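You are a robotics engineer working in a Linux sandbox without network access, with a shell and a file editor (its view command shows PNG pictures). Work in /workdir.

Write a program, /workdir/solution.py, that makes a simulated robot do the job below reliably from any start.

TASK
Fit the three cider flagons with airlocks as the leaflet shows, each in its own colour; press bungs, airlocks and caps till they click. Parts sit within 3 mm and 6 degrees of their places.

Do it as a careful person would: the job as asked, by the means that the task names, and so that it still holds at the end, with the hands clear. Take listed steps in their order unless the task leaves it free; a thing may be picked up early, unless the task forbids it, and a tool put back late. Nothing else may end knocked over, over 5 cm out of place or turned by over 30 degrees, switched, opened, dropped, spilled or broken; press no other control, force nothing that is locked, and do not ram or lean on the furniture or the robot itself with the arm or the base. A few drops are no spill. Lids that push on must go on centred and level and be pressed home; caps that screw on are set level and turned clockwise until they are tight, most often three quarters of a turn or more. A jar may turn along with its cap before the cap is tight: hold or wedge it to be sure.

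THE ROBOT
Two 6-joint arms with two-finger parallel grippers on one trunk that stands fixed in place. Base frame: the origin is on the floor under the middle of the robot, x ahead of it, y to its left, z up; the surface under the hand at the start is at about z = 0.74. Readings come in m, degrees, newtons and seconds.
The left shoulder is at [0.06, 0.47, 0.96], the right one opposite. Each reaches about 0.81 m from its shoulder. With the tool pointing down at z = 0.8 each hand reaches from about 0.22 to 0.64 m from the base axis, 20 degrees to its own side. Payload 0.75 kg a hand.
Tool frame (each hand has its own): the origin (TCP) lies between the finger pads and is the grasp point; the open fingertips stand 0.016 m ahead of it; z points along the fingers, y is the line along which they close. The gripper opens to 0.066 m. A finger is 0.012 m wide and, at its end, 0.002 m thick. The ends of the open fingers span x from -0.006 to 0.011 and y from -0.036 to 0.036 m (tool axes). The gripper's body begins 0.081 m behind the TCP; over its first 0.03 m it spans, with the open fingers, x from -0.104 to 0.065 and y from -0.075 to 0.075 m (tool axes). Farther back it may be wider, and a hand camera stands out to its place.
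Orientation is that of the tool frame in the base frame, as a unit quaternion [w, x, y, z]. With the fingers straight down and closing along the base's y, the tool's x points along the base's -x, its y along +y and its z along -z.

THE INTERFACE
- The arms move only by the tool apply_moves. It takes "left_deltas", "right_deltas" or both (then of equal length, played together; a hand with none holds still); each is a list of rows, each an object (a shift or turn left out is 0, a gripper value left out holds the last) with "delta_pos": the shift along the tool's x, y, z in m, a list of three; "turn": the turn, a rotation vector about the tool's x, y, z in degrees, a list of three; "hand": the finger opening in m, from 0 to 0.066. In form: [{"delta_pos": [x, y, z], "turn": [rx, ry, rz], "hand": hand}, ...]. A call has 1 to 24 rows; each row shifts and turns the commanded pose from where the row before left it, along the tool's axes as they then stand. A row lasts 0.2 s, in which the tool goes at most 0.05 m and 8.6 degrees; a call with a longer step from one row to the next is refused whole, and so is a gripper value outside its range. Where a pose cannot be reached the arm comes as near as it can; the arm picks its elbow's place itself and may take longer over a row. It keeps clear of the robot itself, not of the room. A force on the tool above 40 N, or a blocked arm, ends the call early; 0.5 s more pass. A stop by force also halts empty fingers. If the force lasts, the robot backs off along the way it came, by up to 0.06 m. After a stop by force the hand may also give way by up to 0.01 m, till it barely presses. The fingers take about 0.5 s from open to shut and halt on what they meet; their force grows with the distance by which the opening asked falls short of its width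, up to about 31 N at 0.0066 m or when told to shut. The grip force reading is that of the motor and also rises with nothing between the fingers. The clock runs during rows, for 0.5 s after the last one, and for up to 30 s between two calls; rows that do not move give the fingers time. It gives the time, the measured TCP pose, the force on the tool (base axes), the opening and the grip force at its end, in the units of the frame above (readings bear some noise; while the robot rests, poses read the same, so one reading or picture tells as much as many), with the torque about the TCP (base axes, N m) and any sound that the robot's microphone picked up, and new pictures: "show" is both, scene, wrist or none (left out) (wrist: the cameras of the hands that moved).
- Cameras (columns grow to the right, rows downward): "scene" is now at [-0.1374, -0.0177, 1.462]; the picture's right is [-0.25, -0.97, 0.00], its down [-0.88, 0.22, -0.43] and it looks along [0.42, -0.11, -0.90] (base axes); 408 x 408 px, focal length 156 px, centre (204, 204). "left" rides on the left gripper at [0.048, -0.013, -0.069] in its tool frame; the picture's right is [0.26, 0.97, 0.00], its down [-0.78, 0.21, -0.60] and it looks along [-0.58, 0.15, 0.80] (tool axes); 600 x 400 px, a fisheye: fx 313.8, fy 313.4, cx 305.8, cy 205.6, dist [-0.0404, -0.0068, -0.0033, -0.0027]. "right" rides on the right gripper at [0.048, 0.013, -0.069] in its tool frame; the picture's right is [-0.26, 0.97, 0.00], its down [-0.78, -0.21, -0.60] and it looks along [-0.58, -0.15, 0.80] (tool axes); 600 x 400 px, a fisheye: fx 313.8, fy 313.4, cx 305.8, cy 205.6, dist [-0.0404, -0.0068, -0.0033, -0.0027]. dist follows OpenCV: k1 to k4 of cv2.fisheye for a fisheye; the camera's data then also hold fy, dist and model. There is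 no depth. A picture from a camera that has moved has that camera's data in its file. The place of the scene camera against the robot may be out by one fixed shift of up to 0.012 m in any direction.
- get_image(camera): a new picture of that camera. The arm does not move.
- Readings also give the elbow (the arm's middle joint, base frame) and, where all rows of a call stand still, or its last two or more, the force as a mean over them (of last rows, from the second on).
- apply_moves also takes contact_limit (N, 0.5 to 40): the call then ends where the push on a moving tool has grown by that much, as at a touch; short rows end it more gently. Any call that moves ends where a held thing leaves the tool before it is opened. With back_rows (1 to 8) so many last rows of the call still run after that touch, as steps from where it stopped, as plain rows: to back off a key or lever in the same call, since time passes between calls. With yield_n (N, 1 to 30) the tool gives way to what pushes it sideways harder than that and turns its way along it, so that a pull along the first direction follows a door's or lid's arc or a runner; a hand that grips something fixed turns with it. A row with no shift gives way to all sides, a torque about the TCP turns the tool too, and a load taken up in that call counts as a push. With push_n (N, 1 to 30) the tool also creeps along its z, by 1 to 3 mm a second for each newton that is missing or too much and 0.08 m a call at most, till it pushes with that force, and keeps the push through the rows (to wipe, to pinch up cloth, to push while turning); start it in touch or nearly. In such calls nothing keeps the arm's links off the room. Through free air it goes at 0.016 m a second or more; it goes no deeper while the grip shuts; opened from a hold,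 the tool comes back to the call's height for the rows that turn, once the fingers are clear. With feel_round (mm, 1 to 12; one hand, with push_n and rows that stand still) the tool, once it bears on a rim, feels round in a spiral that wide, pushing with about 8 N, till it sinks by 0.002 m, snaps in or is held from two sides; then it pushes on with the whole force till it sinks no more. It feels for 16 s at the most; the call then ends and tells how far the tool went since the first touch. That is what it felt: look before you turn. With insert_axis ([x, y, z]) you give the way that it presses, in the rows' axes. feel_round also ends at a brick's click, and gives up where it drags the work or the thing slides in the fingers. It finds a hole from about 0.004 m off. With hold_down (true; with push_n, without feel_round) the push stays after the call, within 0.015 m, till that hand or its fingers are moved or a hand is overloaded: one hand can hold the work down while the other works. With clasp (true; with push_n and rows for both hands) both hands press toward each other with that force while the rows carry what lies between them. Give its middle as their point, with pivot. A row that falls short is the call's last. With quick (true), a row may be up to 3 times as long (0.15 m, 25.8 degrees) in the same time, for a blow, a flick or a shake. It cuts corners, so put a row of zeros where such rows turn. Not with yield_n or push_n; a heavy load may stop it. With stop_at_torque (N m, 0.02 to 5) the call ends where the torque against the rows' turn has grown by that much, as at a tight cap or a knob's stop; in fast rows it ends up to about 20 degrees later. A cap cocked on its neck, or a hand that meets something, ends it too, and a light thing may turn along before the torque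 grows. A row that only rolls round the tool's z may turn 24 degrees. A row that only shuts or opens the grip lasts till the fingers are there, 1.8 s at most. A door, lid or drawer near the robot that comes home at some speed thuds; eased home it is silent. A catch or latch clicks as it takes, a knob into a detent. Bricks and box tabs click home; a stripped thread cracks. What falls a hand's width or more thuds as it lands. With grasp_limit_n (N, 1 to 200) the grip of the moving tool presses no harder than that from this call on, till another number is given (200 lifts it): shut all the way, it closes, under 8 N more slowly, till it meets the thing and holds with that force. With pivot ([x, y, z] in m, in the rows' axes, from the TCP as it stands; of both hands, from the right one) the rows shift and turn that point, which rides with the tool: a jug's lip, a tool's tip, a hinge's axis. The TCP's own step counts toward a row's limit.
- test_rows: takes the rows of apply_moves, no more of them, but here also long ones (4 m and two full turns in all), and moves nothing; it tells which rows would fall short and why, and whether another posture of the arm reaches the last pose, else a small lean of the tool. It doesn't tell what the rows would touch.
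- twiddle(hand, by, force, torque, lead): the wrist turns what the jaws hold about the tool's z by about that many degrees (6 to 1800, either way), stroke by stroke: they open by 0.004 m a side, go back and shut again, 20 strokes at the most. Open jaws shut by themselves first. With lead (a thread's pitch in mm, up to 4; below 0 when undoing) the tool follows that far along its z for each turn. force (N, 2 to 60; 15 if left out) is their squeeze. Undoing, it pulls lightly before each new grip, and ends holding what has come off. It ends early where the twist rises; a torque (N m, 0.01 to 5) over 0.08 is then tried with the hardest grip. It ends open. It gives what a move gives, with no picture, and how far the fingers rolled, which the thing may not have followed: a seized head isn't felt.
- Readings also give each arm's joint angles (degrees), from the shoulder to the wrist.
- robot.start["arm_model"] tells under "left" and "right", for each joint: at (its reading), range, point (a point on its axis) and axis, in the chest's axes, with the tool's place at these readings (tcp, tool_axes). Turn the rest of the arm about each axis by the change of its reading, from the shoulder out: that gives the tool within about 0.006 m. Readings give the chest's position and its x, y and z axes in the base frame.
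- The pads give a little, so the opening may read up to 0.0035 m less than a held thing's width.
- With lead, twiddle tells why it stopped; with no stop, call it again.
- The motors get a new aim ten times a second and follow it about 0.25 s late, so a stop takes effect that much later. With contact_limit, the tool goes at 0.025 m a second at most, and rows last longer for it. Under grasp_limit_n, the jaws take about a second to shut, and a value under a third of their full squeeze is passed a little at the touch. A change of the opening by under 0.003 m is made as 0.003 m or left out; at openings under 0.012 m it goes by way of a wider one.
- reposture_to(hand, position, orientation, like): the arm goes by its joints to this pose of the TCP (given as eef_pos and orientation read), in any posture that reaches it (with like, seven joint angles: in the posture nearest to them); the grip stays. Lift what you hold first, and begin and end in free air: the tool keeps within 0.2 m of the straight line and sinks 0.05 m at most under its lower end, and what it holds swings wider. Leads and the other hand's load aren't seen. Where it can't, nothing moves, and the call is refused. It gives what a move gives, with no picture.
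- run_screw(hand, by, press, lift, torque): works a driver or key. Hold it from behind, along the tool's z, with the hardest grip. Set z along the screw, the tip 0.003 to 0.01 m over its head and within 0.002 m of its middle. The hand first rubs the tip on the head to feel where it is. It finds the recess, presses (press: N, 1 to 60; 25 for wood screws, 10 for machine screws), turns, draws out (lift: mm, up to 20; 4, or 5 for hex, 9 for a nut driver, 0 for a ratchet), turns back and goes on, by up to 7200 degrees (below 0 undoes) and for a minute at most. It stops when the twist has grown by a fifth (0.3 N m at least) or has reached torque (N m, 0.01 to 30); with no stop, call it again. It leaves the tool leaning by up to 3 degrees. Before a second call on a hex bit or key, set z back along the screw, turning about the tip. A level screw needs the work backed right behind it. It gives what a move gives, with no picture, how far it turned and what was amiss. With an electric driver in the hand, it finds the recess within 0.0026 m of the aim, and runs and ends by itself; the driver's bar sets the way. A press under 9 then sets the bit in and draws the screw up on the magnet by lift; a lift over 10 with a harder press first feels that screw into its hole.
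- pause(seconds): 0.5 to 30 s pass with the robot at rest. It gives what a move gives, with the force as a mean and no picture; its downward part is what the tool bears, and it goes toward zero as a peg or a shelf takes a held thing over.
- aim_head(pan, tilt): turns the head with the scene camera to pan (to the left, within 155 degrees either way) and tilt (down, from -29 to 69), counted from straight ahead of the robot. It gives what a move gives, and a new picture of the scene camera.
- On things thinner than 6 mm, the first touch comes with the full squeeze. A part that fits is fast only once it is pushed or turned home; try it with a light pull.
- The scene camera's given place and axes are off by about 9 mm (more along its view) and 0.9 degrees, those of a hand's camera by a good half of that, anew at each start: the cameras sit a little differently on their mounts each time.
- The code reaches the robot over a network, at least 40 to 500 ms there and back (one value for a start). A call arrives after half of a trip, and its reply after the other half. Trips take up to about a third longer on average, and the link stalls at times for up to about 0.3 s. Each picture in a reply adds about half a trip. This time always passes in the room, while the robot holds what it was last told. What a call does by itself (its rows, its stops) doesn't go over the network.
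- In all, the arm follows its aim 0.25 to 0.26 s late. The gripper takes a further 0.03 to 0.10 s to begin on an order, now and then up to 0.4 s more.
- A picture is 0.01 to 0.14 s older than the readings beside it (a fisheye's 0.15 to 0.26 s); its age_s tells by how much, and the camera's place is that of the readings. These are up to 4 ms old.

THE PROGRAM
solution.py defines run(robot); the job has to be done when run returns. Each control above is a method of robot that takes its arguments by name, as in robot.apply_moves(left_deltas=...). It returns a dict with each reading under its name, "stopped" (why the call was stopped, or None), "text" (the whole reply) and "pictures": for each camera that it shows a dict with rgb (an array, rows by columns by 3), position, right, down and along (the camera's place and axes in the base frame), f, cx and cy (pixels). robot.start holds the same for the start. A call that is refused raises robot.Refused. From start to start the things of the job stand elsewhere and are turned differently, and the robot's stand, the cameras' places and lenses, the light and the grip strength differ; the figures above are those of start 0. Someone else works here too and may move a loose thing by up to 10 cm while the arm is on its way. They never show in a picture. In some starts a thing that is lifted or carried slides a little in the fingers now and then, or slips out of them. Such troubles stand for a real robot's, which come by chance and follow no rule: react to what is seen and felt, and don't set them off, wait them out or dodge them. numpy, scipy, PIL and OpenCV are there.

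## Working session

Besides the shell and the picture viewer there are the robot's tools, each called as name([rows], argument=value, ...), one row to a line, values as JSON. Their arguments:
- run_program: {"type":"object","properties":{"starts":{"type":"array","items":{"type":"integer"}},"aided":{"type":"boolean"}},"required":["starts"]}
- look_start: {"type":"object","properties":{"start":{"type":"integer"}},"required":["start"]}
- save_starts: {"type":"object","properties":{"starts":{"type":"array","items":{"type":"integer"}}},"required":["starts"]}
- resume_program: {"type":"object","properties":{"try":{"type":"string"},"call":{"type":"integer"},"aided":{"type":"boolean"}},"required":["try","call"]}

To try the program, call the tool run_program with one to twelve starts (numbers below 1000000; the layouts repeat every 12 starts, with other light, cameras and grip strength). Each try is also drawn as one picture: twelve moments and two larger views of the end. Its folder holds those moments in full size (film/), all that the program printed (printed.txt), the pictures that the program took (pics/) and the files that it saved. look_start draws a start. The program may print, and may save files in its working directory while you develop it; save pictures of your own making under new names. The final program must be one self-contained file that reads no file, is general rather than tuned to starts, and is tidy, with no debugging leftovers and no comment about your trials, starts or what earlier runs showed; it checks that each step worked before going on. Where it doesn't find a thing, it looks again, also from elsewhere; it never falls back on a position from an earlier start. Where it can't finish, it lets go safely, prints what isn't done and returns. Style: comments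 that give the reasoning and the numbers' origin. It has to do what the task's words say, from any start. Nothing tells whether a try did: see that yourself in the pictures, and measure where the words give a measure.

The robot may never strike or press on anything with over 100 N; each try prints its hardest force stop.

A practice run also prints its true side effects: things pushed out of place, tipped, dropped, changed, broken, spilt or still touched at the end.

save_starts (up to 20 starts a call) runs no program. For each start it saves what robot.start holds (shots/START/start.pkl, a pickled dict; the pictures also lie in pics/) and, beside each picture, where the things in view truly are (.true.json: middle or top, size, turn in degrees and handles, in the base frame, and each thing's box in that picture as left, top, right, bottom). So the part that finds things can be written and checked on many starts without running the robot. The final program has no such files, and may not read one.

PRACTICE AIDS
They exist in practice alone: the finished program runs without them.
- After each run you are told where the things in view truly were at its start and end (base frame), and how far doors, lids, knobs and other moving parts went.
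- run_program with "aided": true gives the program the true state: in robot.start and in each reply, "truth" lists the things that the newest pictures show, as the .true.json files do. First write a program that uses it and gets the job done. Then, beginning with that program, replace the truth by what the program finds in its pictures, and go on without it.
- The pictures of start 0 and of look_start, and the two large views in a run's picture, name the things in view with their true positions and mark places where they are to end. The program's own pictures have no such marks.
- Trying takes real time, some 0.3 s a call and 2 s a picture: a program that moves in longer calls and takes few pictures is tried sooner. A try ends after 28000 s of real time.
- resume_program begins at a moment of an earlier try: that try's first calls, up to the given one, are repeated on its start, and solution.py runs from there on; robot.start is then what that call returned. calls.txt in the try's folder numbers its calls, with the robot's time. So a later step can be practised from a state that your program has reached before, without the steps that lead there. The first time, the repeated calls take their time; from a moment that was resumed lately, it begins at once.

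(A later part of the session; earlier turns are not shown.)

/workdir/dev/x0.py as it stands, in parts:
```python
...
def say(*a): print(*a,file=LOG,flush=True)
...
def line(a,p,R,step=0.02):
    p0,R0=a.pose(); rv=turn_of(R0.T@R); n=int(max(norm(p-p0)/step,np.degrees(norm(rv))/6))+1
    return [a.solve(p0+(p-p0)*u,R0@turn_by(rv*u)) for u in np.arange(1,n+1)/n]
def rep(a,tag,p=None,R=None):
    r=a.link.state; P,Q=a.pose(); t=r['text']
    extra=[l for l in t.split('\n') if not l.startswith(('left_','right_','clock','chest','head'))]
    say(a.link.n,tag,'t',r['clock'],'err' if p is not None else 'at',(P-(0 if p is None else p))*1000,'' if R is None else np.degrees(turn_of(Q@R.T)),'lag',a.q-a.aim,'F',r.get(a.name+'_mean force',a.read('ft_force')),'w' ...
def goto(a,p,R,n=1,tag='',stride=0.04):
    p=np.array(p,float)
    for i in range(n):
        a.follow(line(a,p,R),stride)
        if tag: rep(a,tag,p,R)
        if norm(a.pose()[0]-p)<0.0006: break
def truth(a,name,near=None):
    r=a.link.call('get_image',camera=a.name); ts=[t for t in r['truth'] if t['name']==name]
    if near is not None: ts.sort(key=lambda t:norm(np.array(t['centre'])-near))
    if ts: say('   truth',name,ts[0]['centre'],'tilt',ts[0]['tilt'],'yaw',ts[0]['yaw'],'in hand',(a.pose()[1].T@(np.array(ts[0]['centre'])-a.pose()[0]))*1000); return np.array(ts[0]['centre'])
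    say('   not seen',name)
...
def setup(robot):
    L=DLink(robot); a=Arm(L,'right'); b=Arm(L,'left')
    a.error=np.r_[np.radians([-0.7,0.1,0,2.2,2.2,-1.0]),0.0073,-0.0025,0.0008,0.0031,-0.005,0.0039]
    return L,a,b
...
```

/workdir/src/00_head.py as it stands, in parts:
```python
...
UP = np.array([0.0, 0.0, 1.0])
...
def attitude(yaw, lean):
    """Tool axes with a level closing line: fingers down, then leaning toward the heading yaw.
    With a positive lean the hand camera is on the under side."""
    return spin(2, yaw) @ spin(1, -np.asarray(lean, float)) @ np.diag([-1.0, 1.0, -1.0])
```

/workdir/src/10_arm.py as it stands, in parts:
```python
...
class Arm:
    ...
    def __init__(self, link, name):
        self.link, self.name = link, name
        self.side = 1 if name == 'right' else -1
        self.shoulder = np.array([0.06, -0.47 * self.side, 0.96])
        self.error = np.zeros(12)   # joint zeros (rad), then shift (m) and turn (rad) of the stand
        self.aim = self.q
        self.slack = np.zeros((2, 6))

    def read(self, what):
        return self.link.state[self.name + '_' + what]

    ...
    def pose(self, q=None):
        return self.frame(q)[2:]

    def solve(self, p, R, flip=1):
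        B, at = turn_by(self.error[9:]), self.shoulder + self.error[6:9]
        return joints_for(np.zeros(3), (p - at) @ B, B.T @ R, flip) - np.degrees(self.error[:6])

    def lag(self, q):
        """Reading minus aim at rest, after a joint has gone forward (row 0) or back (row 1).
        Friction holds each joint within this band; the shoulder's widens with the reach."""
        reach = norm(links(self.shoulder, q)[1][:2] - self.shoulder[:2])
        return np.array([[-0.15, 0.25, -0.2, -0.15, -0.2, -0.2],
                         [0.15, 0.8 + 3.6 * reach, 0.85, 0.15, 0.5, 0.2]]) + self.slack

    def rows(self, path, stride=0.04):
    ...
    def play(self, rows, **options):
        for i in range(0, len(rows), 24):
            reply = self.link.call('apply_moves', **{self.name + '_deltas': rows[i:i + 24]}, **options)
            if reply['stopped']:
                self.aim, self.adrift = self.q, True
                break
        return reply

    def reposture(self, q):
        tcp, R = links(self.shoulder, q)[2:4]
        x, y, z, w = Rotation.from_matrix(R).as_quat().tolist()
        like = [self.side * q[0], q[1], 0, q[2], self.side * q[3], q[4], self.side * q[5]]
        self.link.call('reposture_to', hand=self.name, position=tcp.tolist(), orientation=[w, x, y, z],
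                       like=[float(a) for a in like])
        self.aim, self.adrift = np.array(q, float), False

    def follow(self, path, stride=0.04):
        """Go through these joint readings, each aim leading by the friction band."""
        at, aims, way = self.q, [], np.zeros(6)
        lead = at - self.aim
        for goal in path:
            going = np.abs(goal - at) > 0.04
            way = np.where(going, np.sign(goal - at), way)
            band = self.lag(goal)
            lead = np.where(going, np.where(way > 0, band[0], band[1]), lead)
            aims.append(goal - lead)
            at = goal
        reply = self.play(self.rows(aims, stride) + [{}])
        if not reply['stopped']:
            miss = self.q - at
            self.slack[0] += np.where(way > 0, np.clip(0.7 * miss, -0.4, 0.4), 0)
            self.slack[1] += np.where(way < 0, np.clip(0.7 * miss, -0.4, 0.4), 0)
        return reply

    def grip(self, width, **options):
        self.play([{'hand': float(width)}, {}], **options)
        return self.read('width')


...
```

View /workdir/v/a.png

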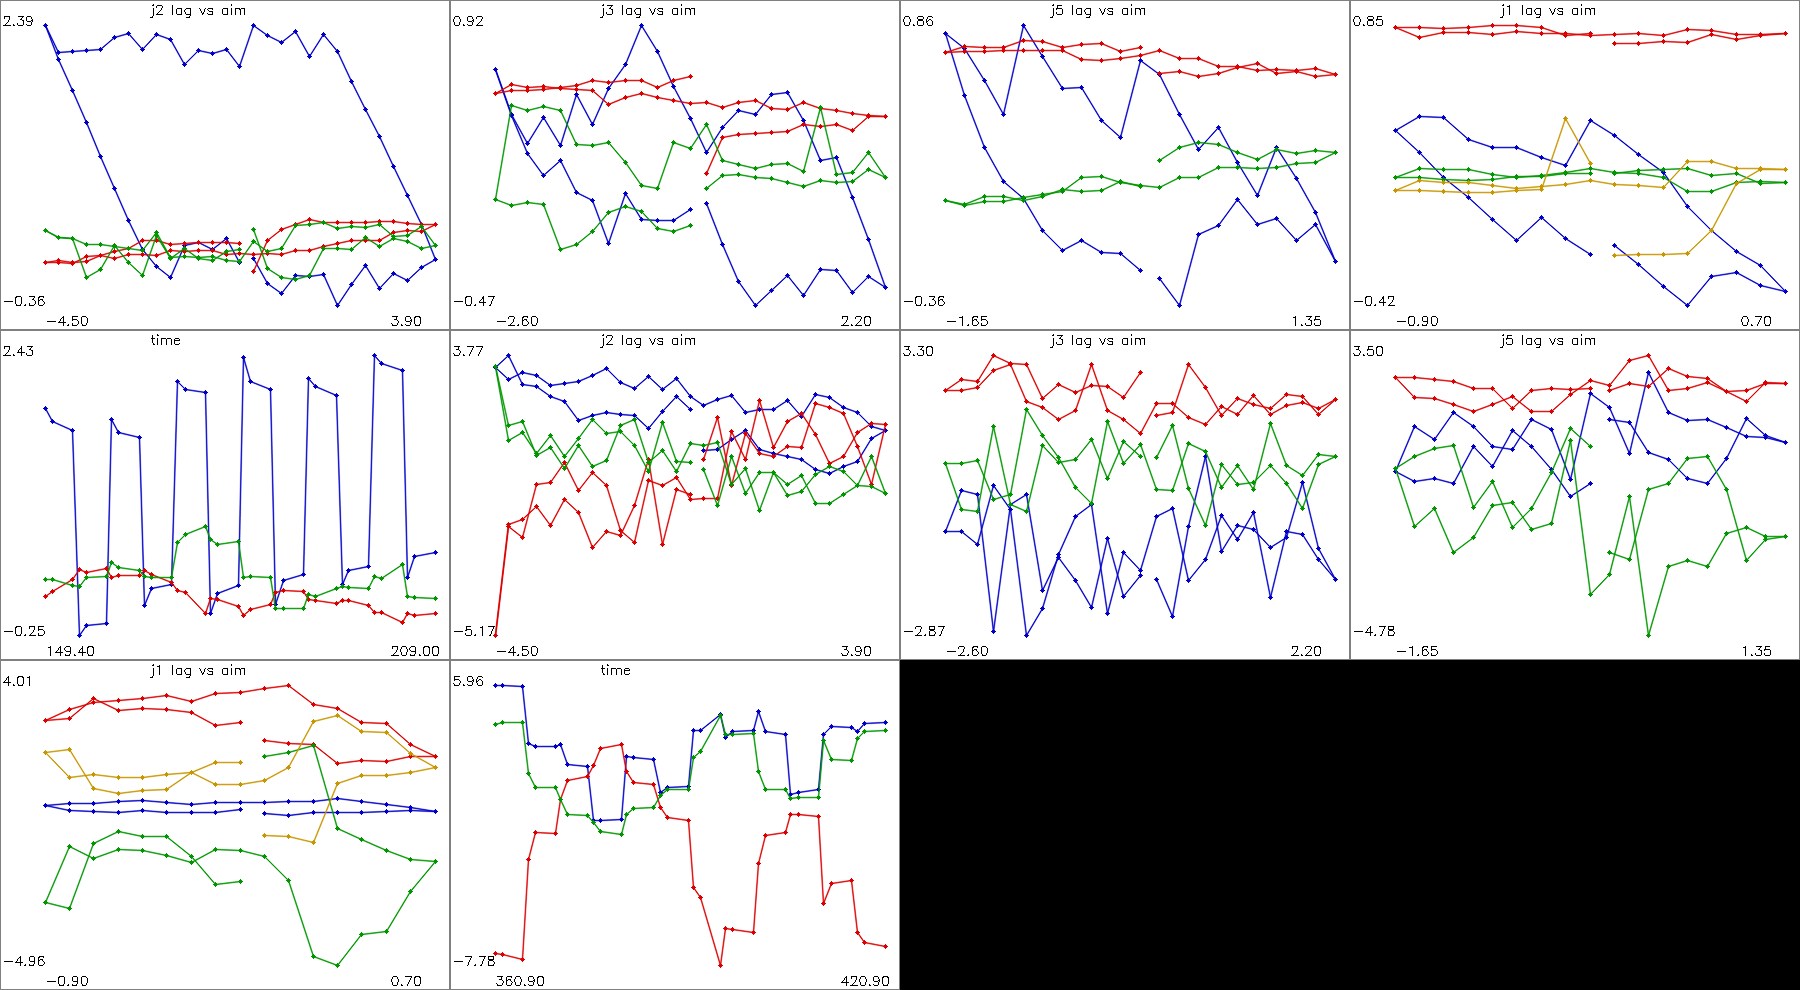

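```bash
cd /workdir; python3 - <<'E'
s=open('src/10_arm.py').read()
a=s.index("    def follow"); b=s.index("    def grip")
s=s[:a]+'''    def follow(self, path, stride=0.04, **options):
        """Go through these joint readings. A moving joint's aim leads by its friction; a joint
        that is to stay is aimed at the middle of its band, where the aim's jitter can't stir it."""
        at, aims = self.q, []
        for goal in path:
            band = self.lag(goal)
            way = np.where(np.abs(goal - at) > 0.05, np.sign(goal - at), 0)
            aims.append(goal - band.mean(0) - way * (band[0] - band[1]) / 2)
            at = np.where(way != 0, goal, at)
        reply = self.play(self.rows(aims, stride) + [{}], **options)
        miss = np.clip(self.q - at, -1, 1)
        if self.adrift:
            self.slack += 0.0
        elif np.abs(miss).max() < 1:
            self.slack += 0.15 * miss * np.array([way > 0, way < 0])
        return reply

'''+s[b:]
s=s.replace("self.aim = self.q\n","self.aim, self.adrift = self.q, True\n")
s=s.replace("[[-0.15, 0.25, -0.2, -0.15, -0.2, -0.2],","[[-0.15, 0.1, -0.15, -0.15, -0.05, -0.2],").replace("[0.15, 0.8 + 3.6 * reach, 0.85, 0.15, 0.5, 0.2]","[0.15, 0.8 + 3.6 * reach, 0.75, 0.15, 0.5, 0.2]")
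open('src/10_arm.py','w').write(s)
s=open('dev/x0.py').read()
s=s.replace("        a.follow(line(a,p,R),stride)\n","        r=a.follow(line(a,p,R),stride)\n        if r['stopped']: rep(a,'STOP'); raise RuntimeError('stop')\n")
s=s.replace("    extra=[l for l in t.split('\\n') if not l.startswith(('left_','right_','clock','chest','head'))]","    extra=[l[:150] for l in t.split('\\n') if not l.startswith(('left_','right_','clock','chest','head','right joints','left joints','stops so'))]").replace("r['stopped'] or '',r.get('sound','')","*extra")
open('dev/x0.py','w').write(s)
E
cat src/00_head.py src/10_arm.py dev/x0.py > solution.py; cat >> solution.py <<'E'
def trial(a,name,G,R,g,w,limit):
    say('==',name,g,limit)
    c=np.array(G); p=c-R@[0.0025,0,g]
    goto(a,np.r_[a.pose()[0][:2],1.04],a.pose()[1]); a.follow([a.solve(np.r_[p[:2],1.04],R)]); a.grip(w)
    goto(a,p+0.06*UP,R); t=truth(a,name,c); p[:2]+=(t-c)[:2]
    for k in range(len(limit)):
        goto(a,p+0.02*UP,R,2); goto(a,p+0.006*UP,R,1,stride=.01); goto(a,p,R,2,'pick'); truth(a,name,c)
        a.grip(0,grasp_limit_n=limit[k]); rep(a,'shut'); truth(a,name,c)
        goto(a,p+.01*UP,R); truth(a,name,c); goto(a,p+.08*UP,R); truth(a,name,c); rep(a,'up'); 
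        goto(a,p+.016*UP,R); t=truth(a,name,c); z0=c[2]-{'red bung':.008}.get(name,0)
        goto(a,a.pose()[0]-(t[2]-z0-.001)*UP,R,stride=.005); a.grip(w); t=truth(a,name,c); p[:2]=(t-R@[0.0025,0,g])[:2]
def run(robot):
    L,a,b=setup(robot)
    try:
        b.reposture(b.solve(np.array([.3,.65,1.1]),attitude(30,0))); a.reposture(a.solve(np.array([.45,-.3,1.08]),attitude(20,25)))
        trial(a,'red neck ring',[.33,-.066,.746],attitude(20,15),.0145,.066,[200,12])
        trial(a,'red bung',[.499,-.054,.761],attitude(60,30),.006,.05,[200,12])
        trial(a,'green dust cap',[.592,-.408,.751],attitude(10,30),.008,.06,[200,12])
        trial(a,'float bell',[.516,-.701,.761],attitude(-25,30),.012,.04,[12])
    finally: pickle.dump(L.log,open('log.pkl','wb'))
E
```

```text
(no output)
```

run_program(starts=[0], aided=true)

```text
start 0: the program ran to its end; ended at 153 s after 141 calls; force stops 0; side effects: none; picture: runs/011_start0/film.png
truly, at the start (base frame, m): red neck ring middle [0.33, -0.066, 0.746], turned 128.0 degrees; float bell middle [0.3, -0.524, 0.761], turned 119.0 degrees; green neck ring middle [0.528, 0.039, 0.746], turned -149.0 degrees; float bell middle [0.256, -0.506, 0.761], turned -14.0 degrees; purple neck ring middle [0.263, -0.424, 0.746], turned -10.0 degrees; float bell middle [0.516, -0.701, 0.761], turned 3.0 degrees; red bung middle [0.499, -0.054, 0.753], turned -123.0 degrees; red airlock middle [0.528, -0.306, 0.757], turned -53.0 degrees; red dust cap middle [0.292, -0.618, 0.751], turned -7.0 degrees; green bung middle [0.569, -0.221, 0.753], turned 10.0 degrees; green airlock middle [0.514, -0.599, 0.757], turned -160.0 degrees; green dust cap middle [0.592, -0.408, 0.751], turned -29.0 degrees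; purple bung middle [0.34, 0.169, 0.753], turned 45.0 degrees; purple airlock middle [0.46, -0.725, 0.757], turned -94.0 degrees; purple dust cap middle [0.298, -0.172, 0.751], turned -130.0 degrees; flagon carrier middle [0.4, -0.3, 0.81], turned -90.0 degrees
truly, at the end (base frame, m): red neck ring middle [0.331, -0.07, 0.746], turned 126.0 degrees; float bell middle [0.3, -0.524, 0.761], turned 119.0 degrees; green neck ring middle [0.528, 0.039, 0.746], turned -149.0 degrees; float bell middle [0.256, -0.506, 0.761], turned -14.0 degrees; purple neck ring middle [0.263, -0.424, 0.746], turned -10.0 degrees; float bell middle [0.518, -0.703, 0.761], turned 10.0 degrees; red bung middle [0.499, -0.059, 0.753], turned -123.0 degrees; red airlock middle [0.528, -0.306, 0.757], turned -53.0 degrees; red dust cap middle [0.292, -0.618, 0.751], turned -7.0 degrees; green bung middle [0.569, -0.221, 0.753], turned 10.0 degrees; green airlock middle [0.514, -0.599, 0.757], turned -160.0 degrees; green dust cap middle [0.594, -0.412, 0.751], turned -30.0 degrees; purple bung middle [0.34, 0.169, 0.753], turned 45.0 degrees; purple airlock middle [0.46, -0.725, 0.757], turned -94.0 degrees; purple dust cap middle [0.298, -0.172, 0.751], turned -130.0 degrees; airlock stand middle [0.395, -0.62, 0.753], turned -90.0 degrees
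```

```bash
cd /workdir; tr -s ' ' < $(ls -d runs/* | tail -1)/log.txt | sed 's/ truth [a-z ]*/ T/; s/ lag \[[^]]*\]//'
```

```text
== red neck ring 0.0145 [200, 12]
 T[0.33, -0.066, 0.746] tilt 0 yaw 128.0 in hand [18.06 0.29 71.84]
11 pick t 16.8 err [-0.64 -0.41 -0.12] [-0.14 0.11 -0.02] F [-5.7, -10.4, 4.4] w 0.0661 0.1
12 pick t 17.8 err [0.03 0.76 0.44] [ 0.19 -0.1 -0.1 ] F [-0.7, 0.1, -0.1] w 0.0661 0.1
 T[0.33, -0.066, 0.746] tilt 0 yaw 128.0 in hand [ 2.94 -0.74 14.84]
14 shut t 19.2 at [328.99 -65.6 761.19] F [-0.38, -0.2, -0.27] w 0.0532 30.5
 T[0.331, -0.067, 0.747] tilt 0 yaw 127.0 in hand [ 2.37 -2.02 14.06]
 T[0.329, -0.069, 0.756] tilt 0 yaw 127.0 in hand [ 3.54 -1.96 13.87]
 T[0.33, -0.067, 0.823] tilt 0 yaw 127.0 in hand [ 2.64 -1.36 14.44]
19 up t 22.2 at [328.45 -66.13 837.63] F [-1.2, -1.6, -7.1] w 0.0532 30.9
 T[0.33, -0.069, 0.76] tilt 0 yaw 127.0 in hand [ 3.18 -2.43 14.1 ]
 T[0.331, -0.068, 0.746] tilt 0 yaw 127.0 in hand [ 3.33 -2.03 14.25]
28 pick t 31.9 err [0.7 1.4 0.73] [ 0.4 -0.04 0.1 ] F [-0.6, -1.1, 3.1] w 0.0661 0.1
29 pick t 33.0 err [ 0.1 -1.3 0.3] [-0.4 0.08 0.01] F [1.0, 1.1, -1.7] w 0.0661 0.1
 T[0.331, -0.068, 0.746] tilt 0 yaw 127.0 in hand [ 2.18 1.35 14.89]
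31 shut t 34.7 at [330.07 -69.78 761.05] F [2.34, 3.38, -0.84] w 0.0535 10.4
 T[0.331, -0.071, 0.746] tilt 0 yaw 126.0 in hand [ 3.43 -1.38 14.66]
 T[0.33, -0.071, 0.756] tilt 0 yaw 126.0 in hand [ 3.38 -1.89 14.43]
 T[0.331, -0.068, 0.824] tilt 1 yaw 126.0 in hand [ 2.5 -1.43 14.68]
36 up t 37.7 at [329.29 -67.17 838.83] F [-0.3, -1.8, -6.5] w 0.0535 10.6
 T[0.33, -0.071, 0.758] tilt 0 yaw 126.0 in hand [ 3.19 -1.65 14.69]
 T[0.331, -0.07, 0.746] tilt 0 yaw 126.0 in hand [ 2.75 -2.39 14.49]
== red bung 0.006 [200, 12]
 T[0.499, -0.054, 0.753] tilt 0 yaw -123.0 in hand [36.33 -0.22 62.6 ]
50 pick t 58.3 err [ 0.29 -0.2 0.73] [-0.03 -0.19 0.24] F [-9.8, -7.1, 3.7] w 0.0501 0.1
51 pick t 59.3 err [1.81 0.46 1.3 ] [ 0.05 -0.15 -0.18] F [-11.5, -9.5, 3.6] w 0.0501 0.0
 T[0.499, -0.054, 0.753] tilt 0 yaw -123.0 in hand [ 8.3 1.36 13.38]
53 shut t 60.7 at [500.08 -52.98 769. ] F [-7.9, -6.4, 3.68] w 0.0288 29.8
 T[0.502, -0.054, 0.753] tilt 0 yaw -122.0 in hand [ 8.03 -2.17 13.84]
 T[0.499, -0.058, 0.758] tilt 1 yaw -123.0 in hand [ 8.19 -1.73 13.94]
 T[0.501, -0.056, 0.829] tilt 1 yaw -123.0 in hand [ 8.07 -2.48 13.26]
58 up t 63.6 at [499.1 -54.32 844.51] F [-1.0, -2.8, -6.2] w 0.0288 29.3
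 T[0.5, -0.055, 0.767] tilt 1 yaw -123.0 in hand [ 8.25 -2.26 13.68]
 T[0.499, -0.056, 0.753] tilt 0 yaw -123.0 in hand [ 8.3 -1.74 13.42]
67 pick t 73.2 err [ 0.6 0.03 -0.77] [ 0.03 -0.16 -0.02] F [-3.4, -2.9, 4.9] w 0.0498 0.1
68 pick t 74.2 err [-0.22 -0.36 -0.74] [-0.12 0.07 0.05] F [2.5, 1.8, -5.9] w 0.0498 0.0
 T[0.499, -0.056, 0.753] tilt 0 yaw -123.0 in hand [ 5.73 -0.01 12.51]
70 shut t 76.2 at [498.46 -56.99 767.89] F [5.57, 4.75, -2.52] w 0.0325 10.8
 T[0.5, -0.057, 0.753] tilt 1 yaw -124.0 in hand [ 6.76 -1.34 13.29]
 T[0.5, -0.058, 0.761] tilt 0 yaw -123.0 in hand [ 6.78 -2.62 12.61]
 T[0.501, -0.058, 0.832] tilt 1 yaw -124.0 in hand [ 6.37 -2.33 12.71]
75 up t 79.2 at [498.6 -57.49 846.2 ] F [-0.3, -1.9, -6.2] w 0.0325 10.4
 T[0.5, -0.059, 0.768] tilt 0 yaw -124.0 in hand [ 7.2 -1.78 13.31]
 T[0.499, -0.059, 0.753] tilt 0 yaw -123.0 in hand [ 7.72 -2.12 14.27]
== green dust cap 0.008 [200, 12]
 T[0.592, -0.408, 0.751] tilt 0 yaw -29.0 in hand [36.12 0.47 60.75]
89 pick t 100.0 err [0.22 0.74 1.79] [ 0.2 -0.12 0.2 ] F [-9.1, 0.1, 5.6] w 0.0605 0.0
90 pick t 101.0 err [ 0.78 -0.06 1.48] [-0.09 -0.2 -0.47] F [-8.3, -0.1, 7.3] w 0.0608 0.3
 T[0.592, -0.408, 0.751] tilt 0 yaw -29.0 in hand [3.92 0.23 8.89]
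92 shut t 102.4 at [ 591.5 -406.49 760.97] F [-6.75, 0.24, 6.02] w 0.0395 31.2
 T[0.592, -0.407, 0.752] tilt 1 yaw -29.0 in hand [ 4.19 -0.55 7.95]
 T[0.592, -0.407, 0.759] tilt 0 yaw -29.0 in hand [ 3.54 -0.98 8.06]
 T[0.591, -0.411, 0.831] tilt 0 yaw -29.0 in hand [ 3.68 -0.87 8.44]
97 up t 105.3 at [ 589.85 -410.36 840.16] F [-1.6, 0.4, -7.6] w 0.0395 31.3
 T[0.595, -0.409, 0.772] tilt 0 yaw -29.0 in hand [ 4.16 -1.28 7.46]
 T[0.595, -0.409, 0.751] tilt 0 yaw -29.0 in hand [ 5.06 -1.38 8.93]
106 pick t 115.3 err [-0.12 -1.13 1.68] [-0.06 -0.03 0.09] F [-11.3, -2.4, 8.0] w 0.0596 0.1
107 pick t 116.3 err [ 0.28 -1.03 1.68] [-0.06 -0.06 0.1 ] F [-10.3, -1.6, 7.1] w 0.0596 0.0
 T[0.595, -0.409, 0.751] tilt 0 yaw -29.0 in hand [3.43 1.07 9.4 ]
109 shut t 118.5 at [ 594.21 -408.67 761.08] F [-7.31, -0.86, 3.93] w 0.04 11.7
 T[0.595, -0.409, 0.752] tilt 0 yaw -30.0 in hand [ 3.94 -0.5 8.21]
 T[0.595, -0.41, 0.758] tilt 0 yaw -30.0 in hand [ 4.16 -1.56 9.48]
 T[0.594, -0.41, 0.829] tilt 0 yaw -30.0 in hand [ 3.67 -0.68 8.63]
114 up t 121.4 at [ 592.76 -409.52 838.31] F [-1.2, -0.9, -7.9] w 0.04 11.8
 T[0.594, -0.41, 0.766] tilt 0 yaw -30.0 in hand [ 3.95 -0.52 8.73]
 T[0.594, -0.412, 0.751] tilt 0 yaw -30.0 in hand [ 6.71 -2.49 9.51]
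== float bell 0.012 [12]
 T[0.516, -0.701, 0.761] tilt 0 yaw 3.0 in hand [31.78 -0.04 67.05]
128 pick t 141.8 err [-0.79 0.03 -0.06] [ 0.12 -0.1 -0.25] F [-6.6, 4.8, 4.1] w 0.04 0.1
129 pick t 142.9 err [-0.41 -0.2 -0.18] [ 0.1 -0.18 -0.35] F [-7.4, 2.3, 4.4] w 0.04 0.0
 T[0.516, -0.701, 0.761] tilt 0 yaw 3.0 in hand [ 2.19 0.35 11.98]
131 shut t 145.2 at [ 513.3 -697.86 772.52] F [-7.56, 3.97, 3.7] w 0.021 11.4
 T[0.517, -0.701, 0.762] tilt 0 yaw 4.0 in hand [ 1.19 -1.33 11.45]
 T[0.516, -0.702, 0.773] tilt 0 yaw 4.0 in hand [ 1.46 -1.44 11.84]
 T[0.519, -0.704, 0.841] tilt 0 yaw 4.0 in hand [ 1.33 -1.34 12.02]
136 up t 148.2 at [ 515.1 -700.74 852.06] F [-1.0, 1.6, -7.1] w 0.021 11.8
 T[0.517, -0.703, 0.779] tilt 0 yaw 9.0 in hand [ 0.56 -0.49 11.54]
 T[0.518, -0.703, 0.761] tilt 0 yaw 10.0 in hand [ 0.81 -0.29 12.33]
```

```bash
cd /workdir; ls -la . src dev runs | head -120; cat src/00_head.py src/10_arm.py
```

```text
.:
total 52
drwxr-xr-x  9 agent agent  4096 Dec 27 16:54 .
drwxr-xr-x 22 root  root   4096 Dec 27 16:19 ..
drwxr-xr-x  2 agent agent  4096 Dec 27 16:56 dev
drwxr-xr-x  2 agent agent  4096 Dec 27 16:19 pics
drwxr-xr-x 23 agent agent  4096 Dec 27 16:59 runs
drwxr-xr-x 14 agent agent  4096 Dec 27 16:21 shots
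-rw-r--r--  1 agent agent 12527 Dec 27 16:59 solution.py
drwxr-xr-x  2 agent agent  4096 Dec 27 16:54 src
drwxr-xr-x  3 agent agent  4096 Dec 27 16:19 start0
drwxr-xr-x  2 agent agent  4096 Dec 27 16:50 v

dev:
total 274300
drwxr-xr-x 2 agent agent     4096 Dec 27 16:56 .
drwxr-xr-x 9 agent agent     4096 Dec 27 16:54 ..
-rw-r--r-- 1 agent agent     4651 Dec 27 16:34 base0.py
-rw-r--r-- 1 agent agent 22469330 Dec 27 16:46 d0.pkl
-rw-r--r-- 1 agent agent 23193094 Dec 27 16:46 d1.pkl
-rw-r--r-- 1 agent agent 23192820 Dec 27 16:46 d10.pkl
-rw-r--r-- 1 agent agent 23193752 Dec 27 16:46 d11.pkl
-rw-r--r-- 1 agent agent 24641543 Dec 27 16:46 d2.pkl
-rw-r--r-- 1 agent agent 22467564 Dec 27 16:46 d3.pkl
-rw-r--r-- 1 agent agent 23192751 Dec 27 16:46 d4.pkl
-rw-r--r-- 1 agent agent 23918202 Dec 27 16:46 d5.pkl
-rw-r--r-- 1 agent agent 23916997 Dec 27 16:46 d6.pkl
-rw-r--r-- 1 agent agent 22467948 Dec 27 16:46 d7.pkl
-rw-r--r-- 1 agent agent 23912942 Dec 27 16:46 d8.pkl
-rw-r--r-- 1 agent agent 23917182 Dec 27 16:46 d9.pkl
-rw-r--r-- 1 agent agent      914 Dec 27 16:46 data.py
-rw-r--r-- 1 agent agent    31455 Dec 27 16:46 layouts.pkl
-rw-r--r-- 1 agent agent     4117 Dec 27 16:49 mounts.pkl
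-rw-r--r-- 1 agent agent      924 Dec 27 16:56 plot.py
-rw-r--r-- 1 agent agent    20701 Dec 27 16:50 pnp0.pkl
-rw-r--r-- 1 agent agent    18831 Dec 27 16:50 pnp1.pkl
-rw-r--r-- 1 agent agent    23500 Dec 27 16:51 pnp10.pkl
-rw-r--r-- 1 agent agent    19768 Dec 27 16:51 pnp11.pkl
-rw-r--r-- 1 agent agent    19765 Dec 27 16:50 pnp2.pkl
-rw-r--r-- 1 agent agent    14163 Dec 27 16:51 pnp3.pkl
-rw-r--r-- 1 agent agent    21633 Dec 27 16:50 pnp4.pkl
-rw-r--r-- 1 agent agent    13230 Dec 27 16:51 pnp5.pkl
-rw-r--r-- 1 agent agent    21631 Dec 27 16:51 pnp6.pkl
-rw-r--r-- 1 agent agent    17899 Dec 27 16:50 pnp7.pkl
-rw-r--r-- 1 agent agent    14165 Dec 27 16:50 pnp8.pkl
-rw-r--r-- 1 agent agent    18831 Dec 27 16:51 pnp9.pkl
-rw-r--r-- 1 agent agent      655 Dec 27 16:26 sheet.py
-rw-r--r-- 1 agent agent     2134 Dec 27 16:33 t1.py
-rw-r--r-- 1 agent agent     2074 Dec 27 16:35 t2.py
-rw-r--r-- 1 agent agent     4440 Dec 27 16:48 t3.py
-rw-r--r-- 1 agent agent     2748 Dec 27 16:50 t4.py
-rw-r--r-- 1 agent agent     2539 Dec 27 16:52 t5.py
-rw-r--r-- 1 agent agent     1417 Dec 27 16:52 t6.py
-rw-r--r-- 1 agent agent     1300 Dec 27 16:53 t7.py
-rw-r--r-- 1 agent agent     8096 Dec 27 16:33 vis0.py
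-rw-r--r-- 1 agent agent     2889 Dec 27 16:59 x0.py

runs:
total 92
drwxr-xr-x 23 agent agent 4096 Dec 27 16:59 .
drwxr-xr-x  9 agent agent 4096 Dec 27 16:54 ..
drwxr-xr-x  4 agent agent 4096 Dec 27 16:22 002_start0
drwxr-xr-x  4 agent agent 4096 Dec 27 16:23 003_start0
drwxr-xr-x  4 agent agent 4096 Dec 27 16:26 004_start0
drwxr-xr-x  4 agent agent 4096 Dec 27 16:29 005_start0
drwxr-xr-x  4 agent agent 4096 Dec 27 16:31 006_start0
drwxr-xr-x  4 agent agent 4096 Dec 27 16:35 007_start12
drwxr-xr-x  4 agent agent 4096 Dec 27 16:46 008_start0
drwxr-xr-x  4 agent agent 4096 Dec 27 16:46 008_start1
drwxr-xr-x  4 agent agent 4096 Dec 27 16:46 008_start10
drwxr-xr-x  4 agent agent 4096 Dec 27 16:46 008_start11
drwxr-xr-x  4 agent agent 4096 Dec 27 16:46 008_start2
drwxr-xr-x  4 agent agent 4096 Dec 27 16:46 008_start3
drwxr-xr-x  4 agent agent 4096 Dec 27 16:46 008_start4
drwxr-xr-x  4 agent agent 4096 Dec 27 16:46 008_start5
drwxr-xr-x  4 agent agent 4096 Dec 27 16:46 008_start6
drwxr-xr-x  4 agent agent 4096 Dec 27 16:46 008_start7
drwxr-xr-x  4 agent agent 4096 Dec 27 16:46 008_start8
drwxr-xr-x  4 agent agent 4096 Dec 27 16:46 008_start9
drwxr-xr-x  4 agent agent 4096 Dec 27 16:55 009_start0
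drwxr-xr-x  4 agent agent 4096 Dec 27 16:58 010_start0
drwxr-xr-x  4 agent agent 4096 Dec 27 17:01 011_start0

src:
total 20
drwxr-xr-x 2 agent agent 4096 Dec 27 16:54 .
drwxr-xr-x 9 agent agent 4096 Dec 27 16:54 ..
-rw-r--r-- 1 agent agent 1336 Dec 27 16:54 00_head.py
-rw-r--r-- 1 agent agent 6963 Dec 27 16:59 10_arm.py
import numpy as np
import cv2
from scipy.spatial.transform import Rotation

MM = 0.001
UP = np.array([0.0, 0.0, 1.0])
TABLE = 0.74


def unit(v):
    return v / np.maximum(np.linalg.norm(v, axis=-1, keepdims=True), 1e-12)


def norm(v):
    return np.linalg.norm(v, axis=-1)


def wrap(deg):
    return (deg + 180.0) % 360.0 - 180.0


def spin(axis, deg):
    """Rotation(s) about the base axis 0, 1 or 2; deg may be an array."""
    a = np.radians(np.asarray(deg, float))
    i, j = (axis + 1) % 3, (axis + 2) % 3
    R = np.zeros(a.shape + (3, 3))
    R[..., axis, axis] = 1
    R[..., i, i] = R[..., j, j] = np.cos(a)
    R[..., j, i] = np.sin(a)
    R[..., i, j] = -np.sin(a)
    return R


def turn_by(rotvec):
    return Rotation.from_rotvec(rotvec).as_matrix()


def turn_of(R):
    return Rotation.from_matrix(R).as_rotvec()


def angle(a, b):
    return np.degrees(np.arccos(np.clip(np.sum(unit(a) * unit(b), -1), -1, 1)))


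def heading(deg):
    return spin(2, deg)[..., 0]


def bearing(v):
    return np.degrees(np.arctan2(v[..., 1], v[..., 0]))


def attitude(yaw, lean):
    """Tool axes with a level closing line: fingers down, then leaning toward the heading yaw.
    With a positive lean the hand camera is on the under side."""
    return spin(2, yaw) @ spin(1, -np.asarray(lean, float)) @ np.diag([-1.0, 1.0, -1.0])


# ---------------------------------------------------------------- the arms
# Link lengths as robot.start["arm_model"] gives them.
UPPER = np.array([0.06, 0.0, 0.3])
FORE, HAND = 0.3, 0.1997
LOW = np.array([-170, -100, 22, -170, -102, -172])
HIGH = np.array([170, 67, 170, 170, 123, 172])


def links(shoulder, q):
    """Elbow, wrist, TCP, tool axes and the six joint axes for joint angles q (..., 6)."""
    R1 = spin(2, q[..., 0])
    R2 = R1 @ spin(1, q[..., 1])
    R3 = R2 @ spin(1, q[..., 2] - 90)
    R4 = R3 @ spin(0, q[..., 3])
    R5 = R4 @ spin(1, q[..., 4])
    R6 = R5 @ spin(0, q[..., 5])
    elbow = shoulder + R2 @ UPPER
    wrist = elbow + FORE * R3[..., 0]
    axes = np.stack([R1[..., 2], R1[..., 1], R1[..., 1], R3[..., 0], R4[..., 1], R5[..., 0]], -2)
    return elbow, wrist, wrist + HAND * R6[..., 0], R6 @ spin(1, 90), axes


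def joints_for(shoulder, p, R, flip=1):
    """Closed-form inverse of links, elbow up; NaN where the wrist is out of reach."""
    w = p - HAND * R[..., 2] - shoulder
    d, upper = norm(w), norm(UPPER)
    crook = np.degrees(np.arctan2(UPPER[0], UPPER[2]))
    with np.errstate(invalid='ignore'):
        rise = np.arctan2(w[..., 2], norm(w[..., :2])) + np.arccos((upper**2 + d * d - FORE**2) / (2 * upper * d))
        bend = np.pi - np.arccos((upper**2 + FORE**2 - d * d) / (2 * upper * FORE))
    q1, q2, q3 = bearing(w), 90 - np.degrees(rise) - crook, np.degrees(bend) + crook
    M = np.swapaxes(spin(2, q1) @ spin(1, q2 + q3 - 90), -1, -2) @ R @ spin(1, -90)
    wrist = [np.arctan2(flip * M[..., 1, 0], -flip * M[..., 2, 0]), flip * np.arccos(np.clip(M[..., 0, 0], -1, 1)),
             np.arctan2(flip * M[..., 0, 1], flip * M[..., 0, 2])]
    return np.stack([q1, q2, q3] + [np.degrees(a) for a in wrist], -1)


class Arm:
    """One arm, steered by its joints: the rows are differences along a joint path."""

    def __init__(self, link, name):
        self.link, self.name = link, name
        self.side = 1 if name == 'right' else -1
        self.shoulder = np.array([0.06, -0.47 * self.side, 0.96])
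        self.error = np.zeros(12)   # joint zeros (rad), then shift (m) and turn (rad) of the stand
        self.aim, self.adrift = self.q, True
        self.slack = np.zeros((2, 6))

    def read(self, what):
        return self.link.state[self.name + '_' + what]

    @property
    def q(self):
        """The joint readings (steps of 0.1 degrees), sharpened by the finer TCP reading."""
        a = self.read('joint angles')
        q = np.array([self.side * a[0], a[1], a[3], self.side * a[4], a[5], self.side * a[6]], float)
        J = self.jacobian(q)[:3]
        miss = np.array(self.read('eef_pos')) - links(self.shoulder, q)[2]
        return q + np.degrees(J.T @ np.linalg.solve(J @ J.T + 0.03**2 * np.eye(3), miss))

    def jacobian(self, q, point=None):
        elbow, wrist, tcp, _, axes = links(self.shoulder, q)
        centres = np.array([self.shoulder, self.shoulder, elbow, wrist, wrist, wrist])
        return np.vstack([np.cross(axes, (tcp if point is None else point) - centres).T, axes.T])

    def frame(self, q=None):
        """Elbow, wrist, TCP and tool axes where they truly are, by the calibration."""
        q = self.q if q is None else q
        elbow, wrist, tcp, R, _ = links(np.zeros(3), q + np.degrees(self.error[:6]))
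        B, at = turn_by(self.error[9:]), self.shoulder + self.error[6:9]
        return elbow @ B.T + at, wrist @ B.T + at, tcp @ B.T + at, B @ R

    def pose(self, q=None):
        return self.frame(q)[2:]

    def solve(self, p, R, flip=1):
        B, at = turn_by(self.error[9:]), self.shoulder + self.error[6:9]
        return joints_for(np.zeros(3), (p - at) @ B, B.T @ R, flip) - np.degrees(self.error[:6])

    def lag(self, q):
        """Reading minus aim at rest, after a joint has gone forward (row 0) or back (row 1).
        Friction holds each joint within this band; the shoulder's widens with the reach."""
        reach = norm(links(self.shoulder, q)[1][:2] - self.shoulder[:2])
        return np.array([[-0.15, 0.1, -0.15, -0.15, -0.05, -0.2],
                         [0.15, 0.8 + 3.6 * reach, 0.75, 0.15, 0.5, 0.2]]) + self.slack

    def rows(self, path, stride=0.04):
        rows = []
        for goal in path:
            start = self.aim
            tcp, R = links(self.shoulder, np.linspace(start, goal, 9))[2:4]
            swing = np.degrees(norm(turn_of(np.swapaxes(R[:-1], 1, 2) @ R[1:]))).max()
            count = int(8 * max(norm(np.diff(tcp, axis=0)).max() / stride, swing / 7.5,
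                                np.abs(goal - start).max() / 8 / 9)) + 1
            tcp, R = links(self.shoulder, np.linspace(start, goal, count + 1))[2:4]
            for i in range(count):
                rows.append({'delta_pos': (R[i].T @ (tcp[i + 1] - tcp[i])).tolist(),
                             'turn': np.degrees(turn_of(R[i].T @ R[i + 1])).tolist()})
            self.aim = np.array(goal, float)
        return rows

    def play(self, rows, **options):
        for i in range(0, len(rows), 24):
            reply = self.link.call('apply_moves', **{self.name + '_deltas': rows[i:i + 24]}, **options)
            if reply['stopped']:
                self.aim, self.adrift = self.q, True
                break
        return reply

    def reposture(self, q):
        tcp, R = links(self.shoulder, q)[2:4]
        x, y, z, w = Rotation.from_matrix(R).as_quat().tolist()
        like = [self.side * q[0], q[1], 0, q[2], self.side * q[3], q[4], self.side * q[5]]
        self.link.call('reposture_to', hand=self.name, position=tcp.tolist(), orientation=[w, x, y, z],
                       like=[float(a) for a in like])
        self.aim, self.adrift = np.array(q, float), False

    def follow(self, path, stride=0.04, **options):
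        """Go through these joint readings. A moving joint's aim leads by its friction; a joint
        that is to stay is aimed at the middle of its band, where the aim's jitter can't stir it."""
        at, aims = self.q, []
        for goal in path:
            band = self.lag(goal)
            way = np.where(np.abs(goal - at) > 0.05, np.sign(goal - at), 0)
            aims.append(goal - band.mean(0) - way * (band[0] - band[1]) / 2)
            at = np.where(way != 0, goal, at)
        reply = self.play(self.rows(aims, stride) + [{}], **options)
        miss = np.clip(self.q - at, -1, 1)
        if self.adrift:
            self.slack += 0.0
        elif np.abs(miss).max() < 1:
            self.slack += 0.15 * miss * np.array([way > 0, way < 0])
        return reply

    def grip(self, width, **options):
        self.play([{'hand': float(width)}, {}], **options)
        return self.read('width')


class Link:
    def __init__(self, robot):
        self.robot, self.state = robot, robot.start

    def call(self, name, **arguments):
        reply = getattr(self.robot, name)(**arguments)
        if 'clock' in reply:
            self.state = reply
        return reply
```

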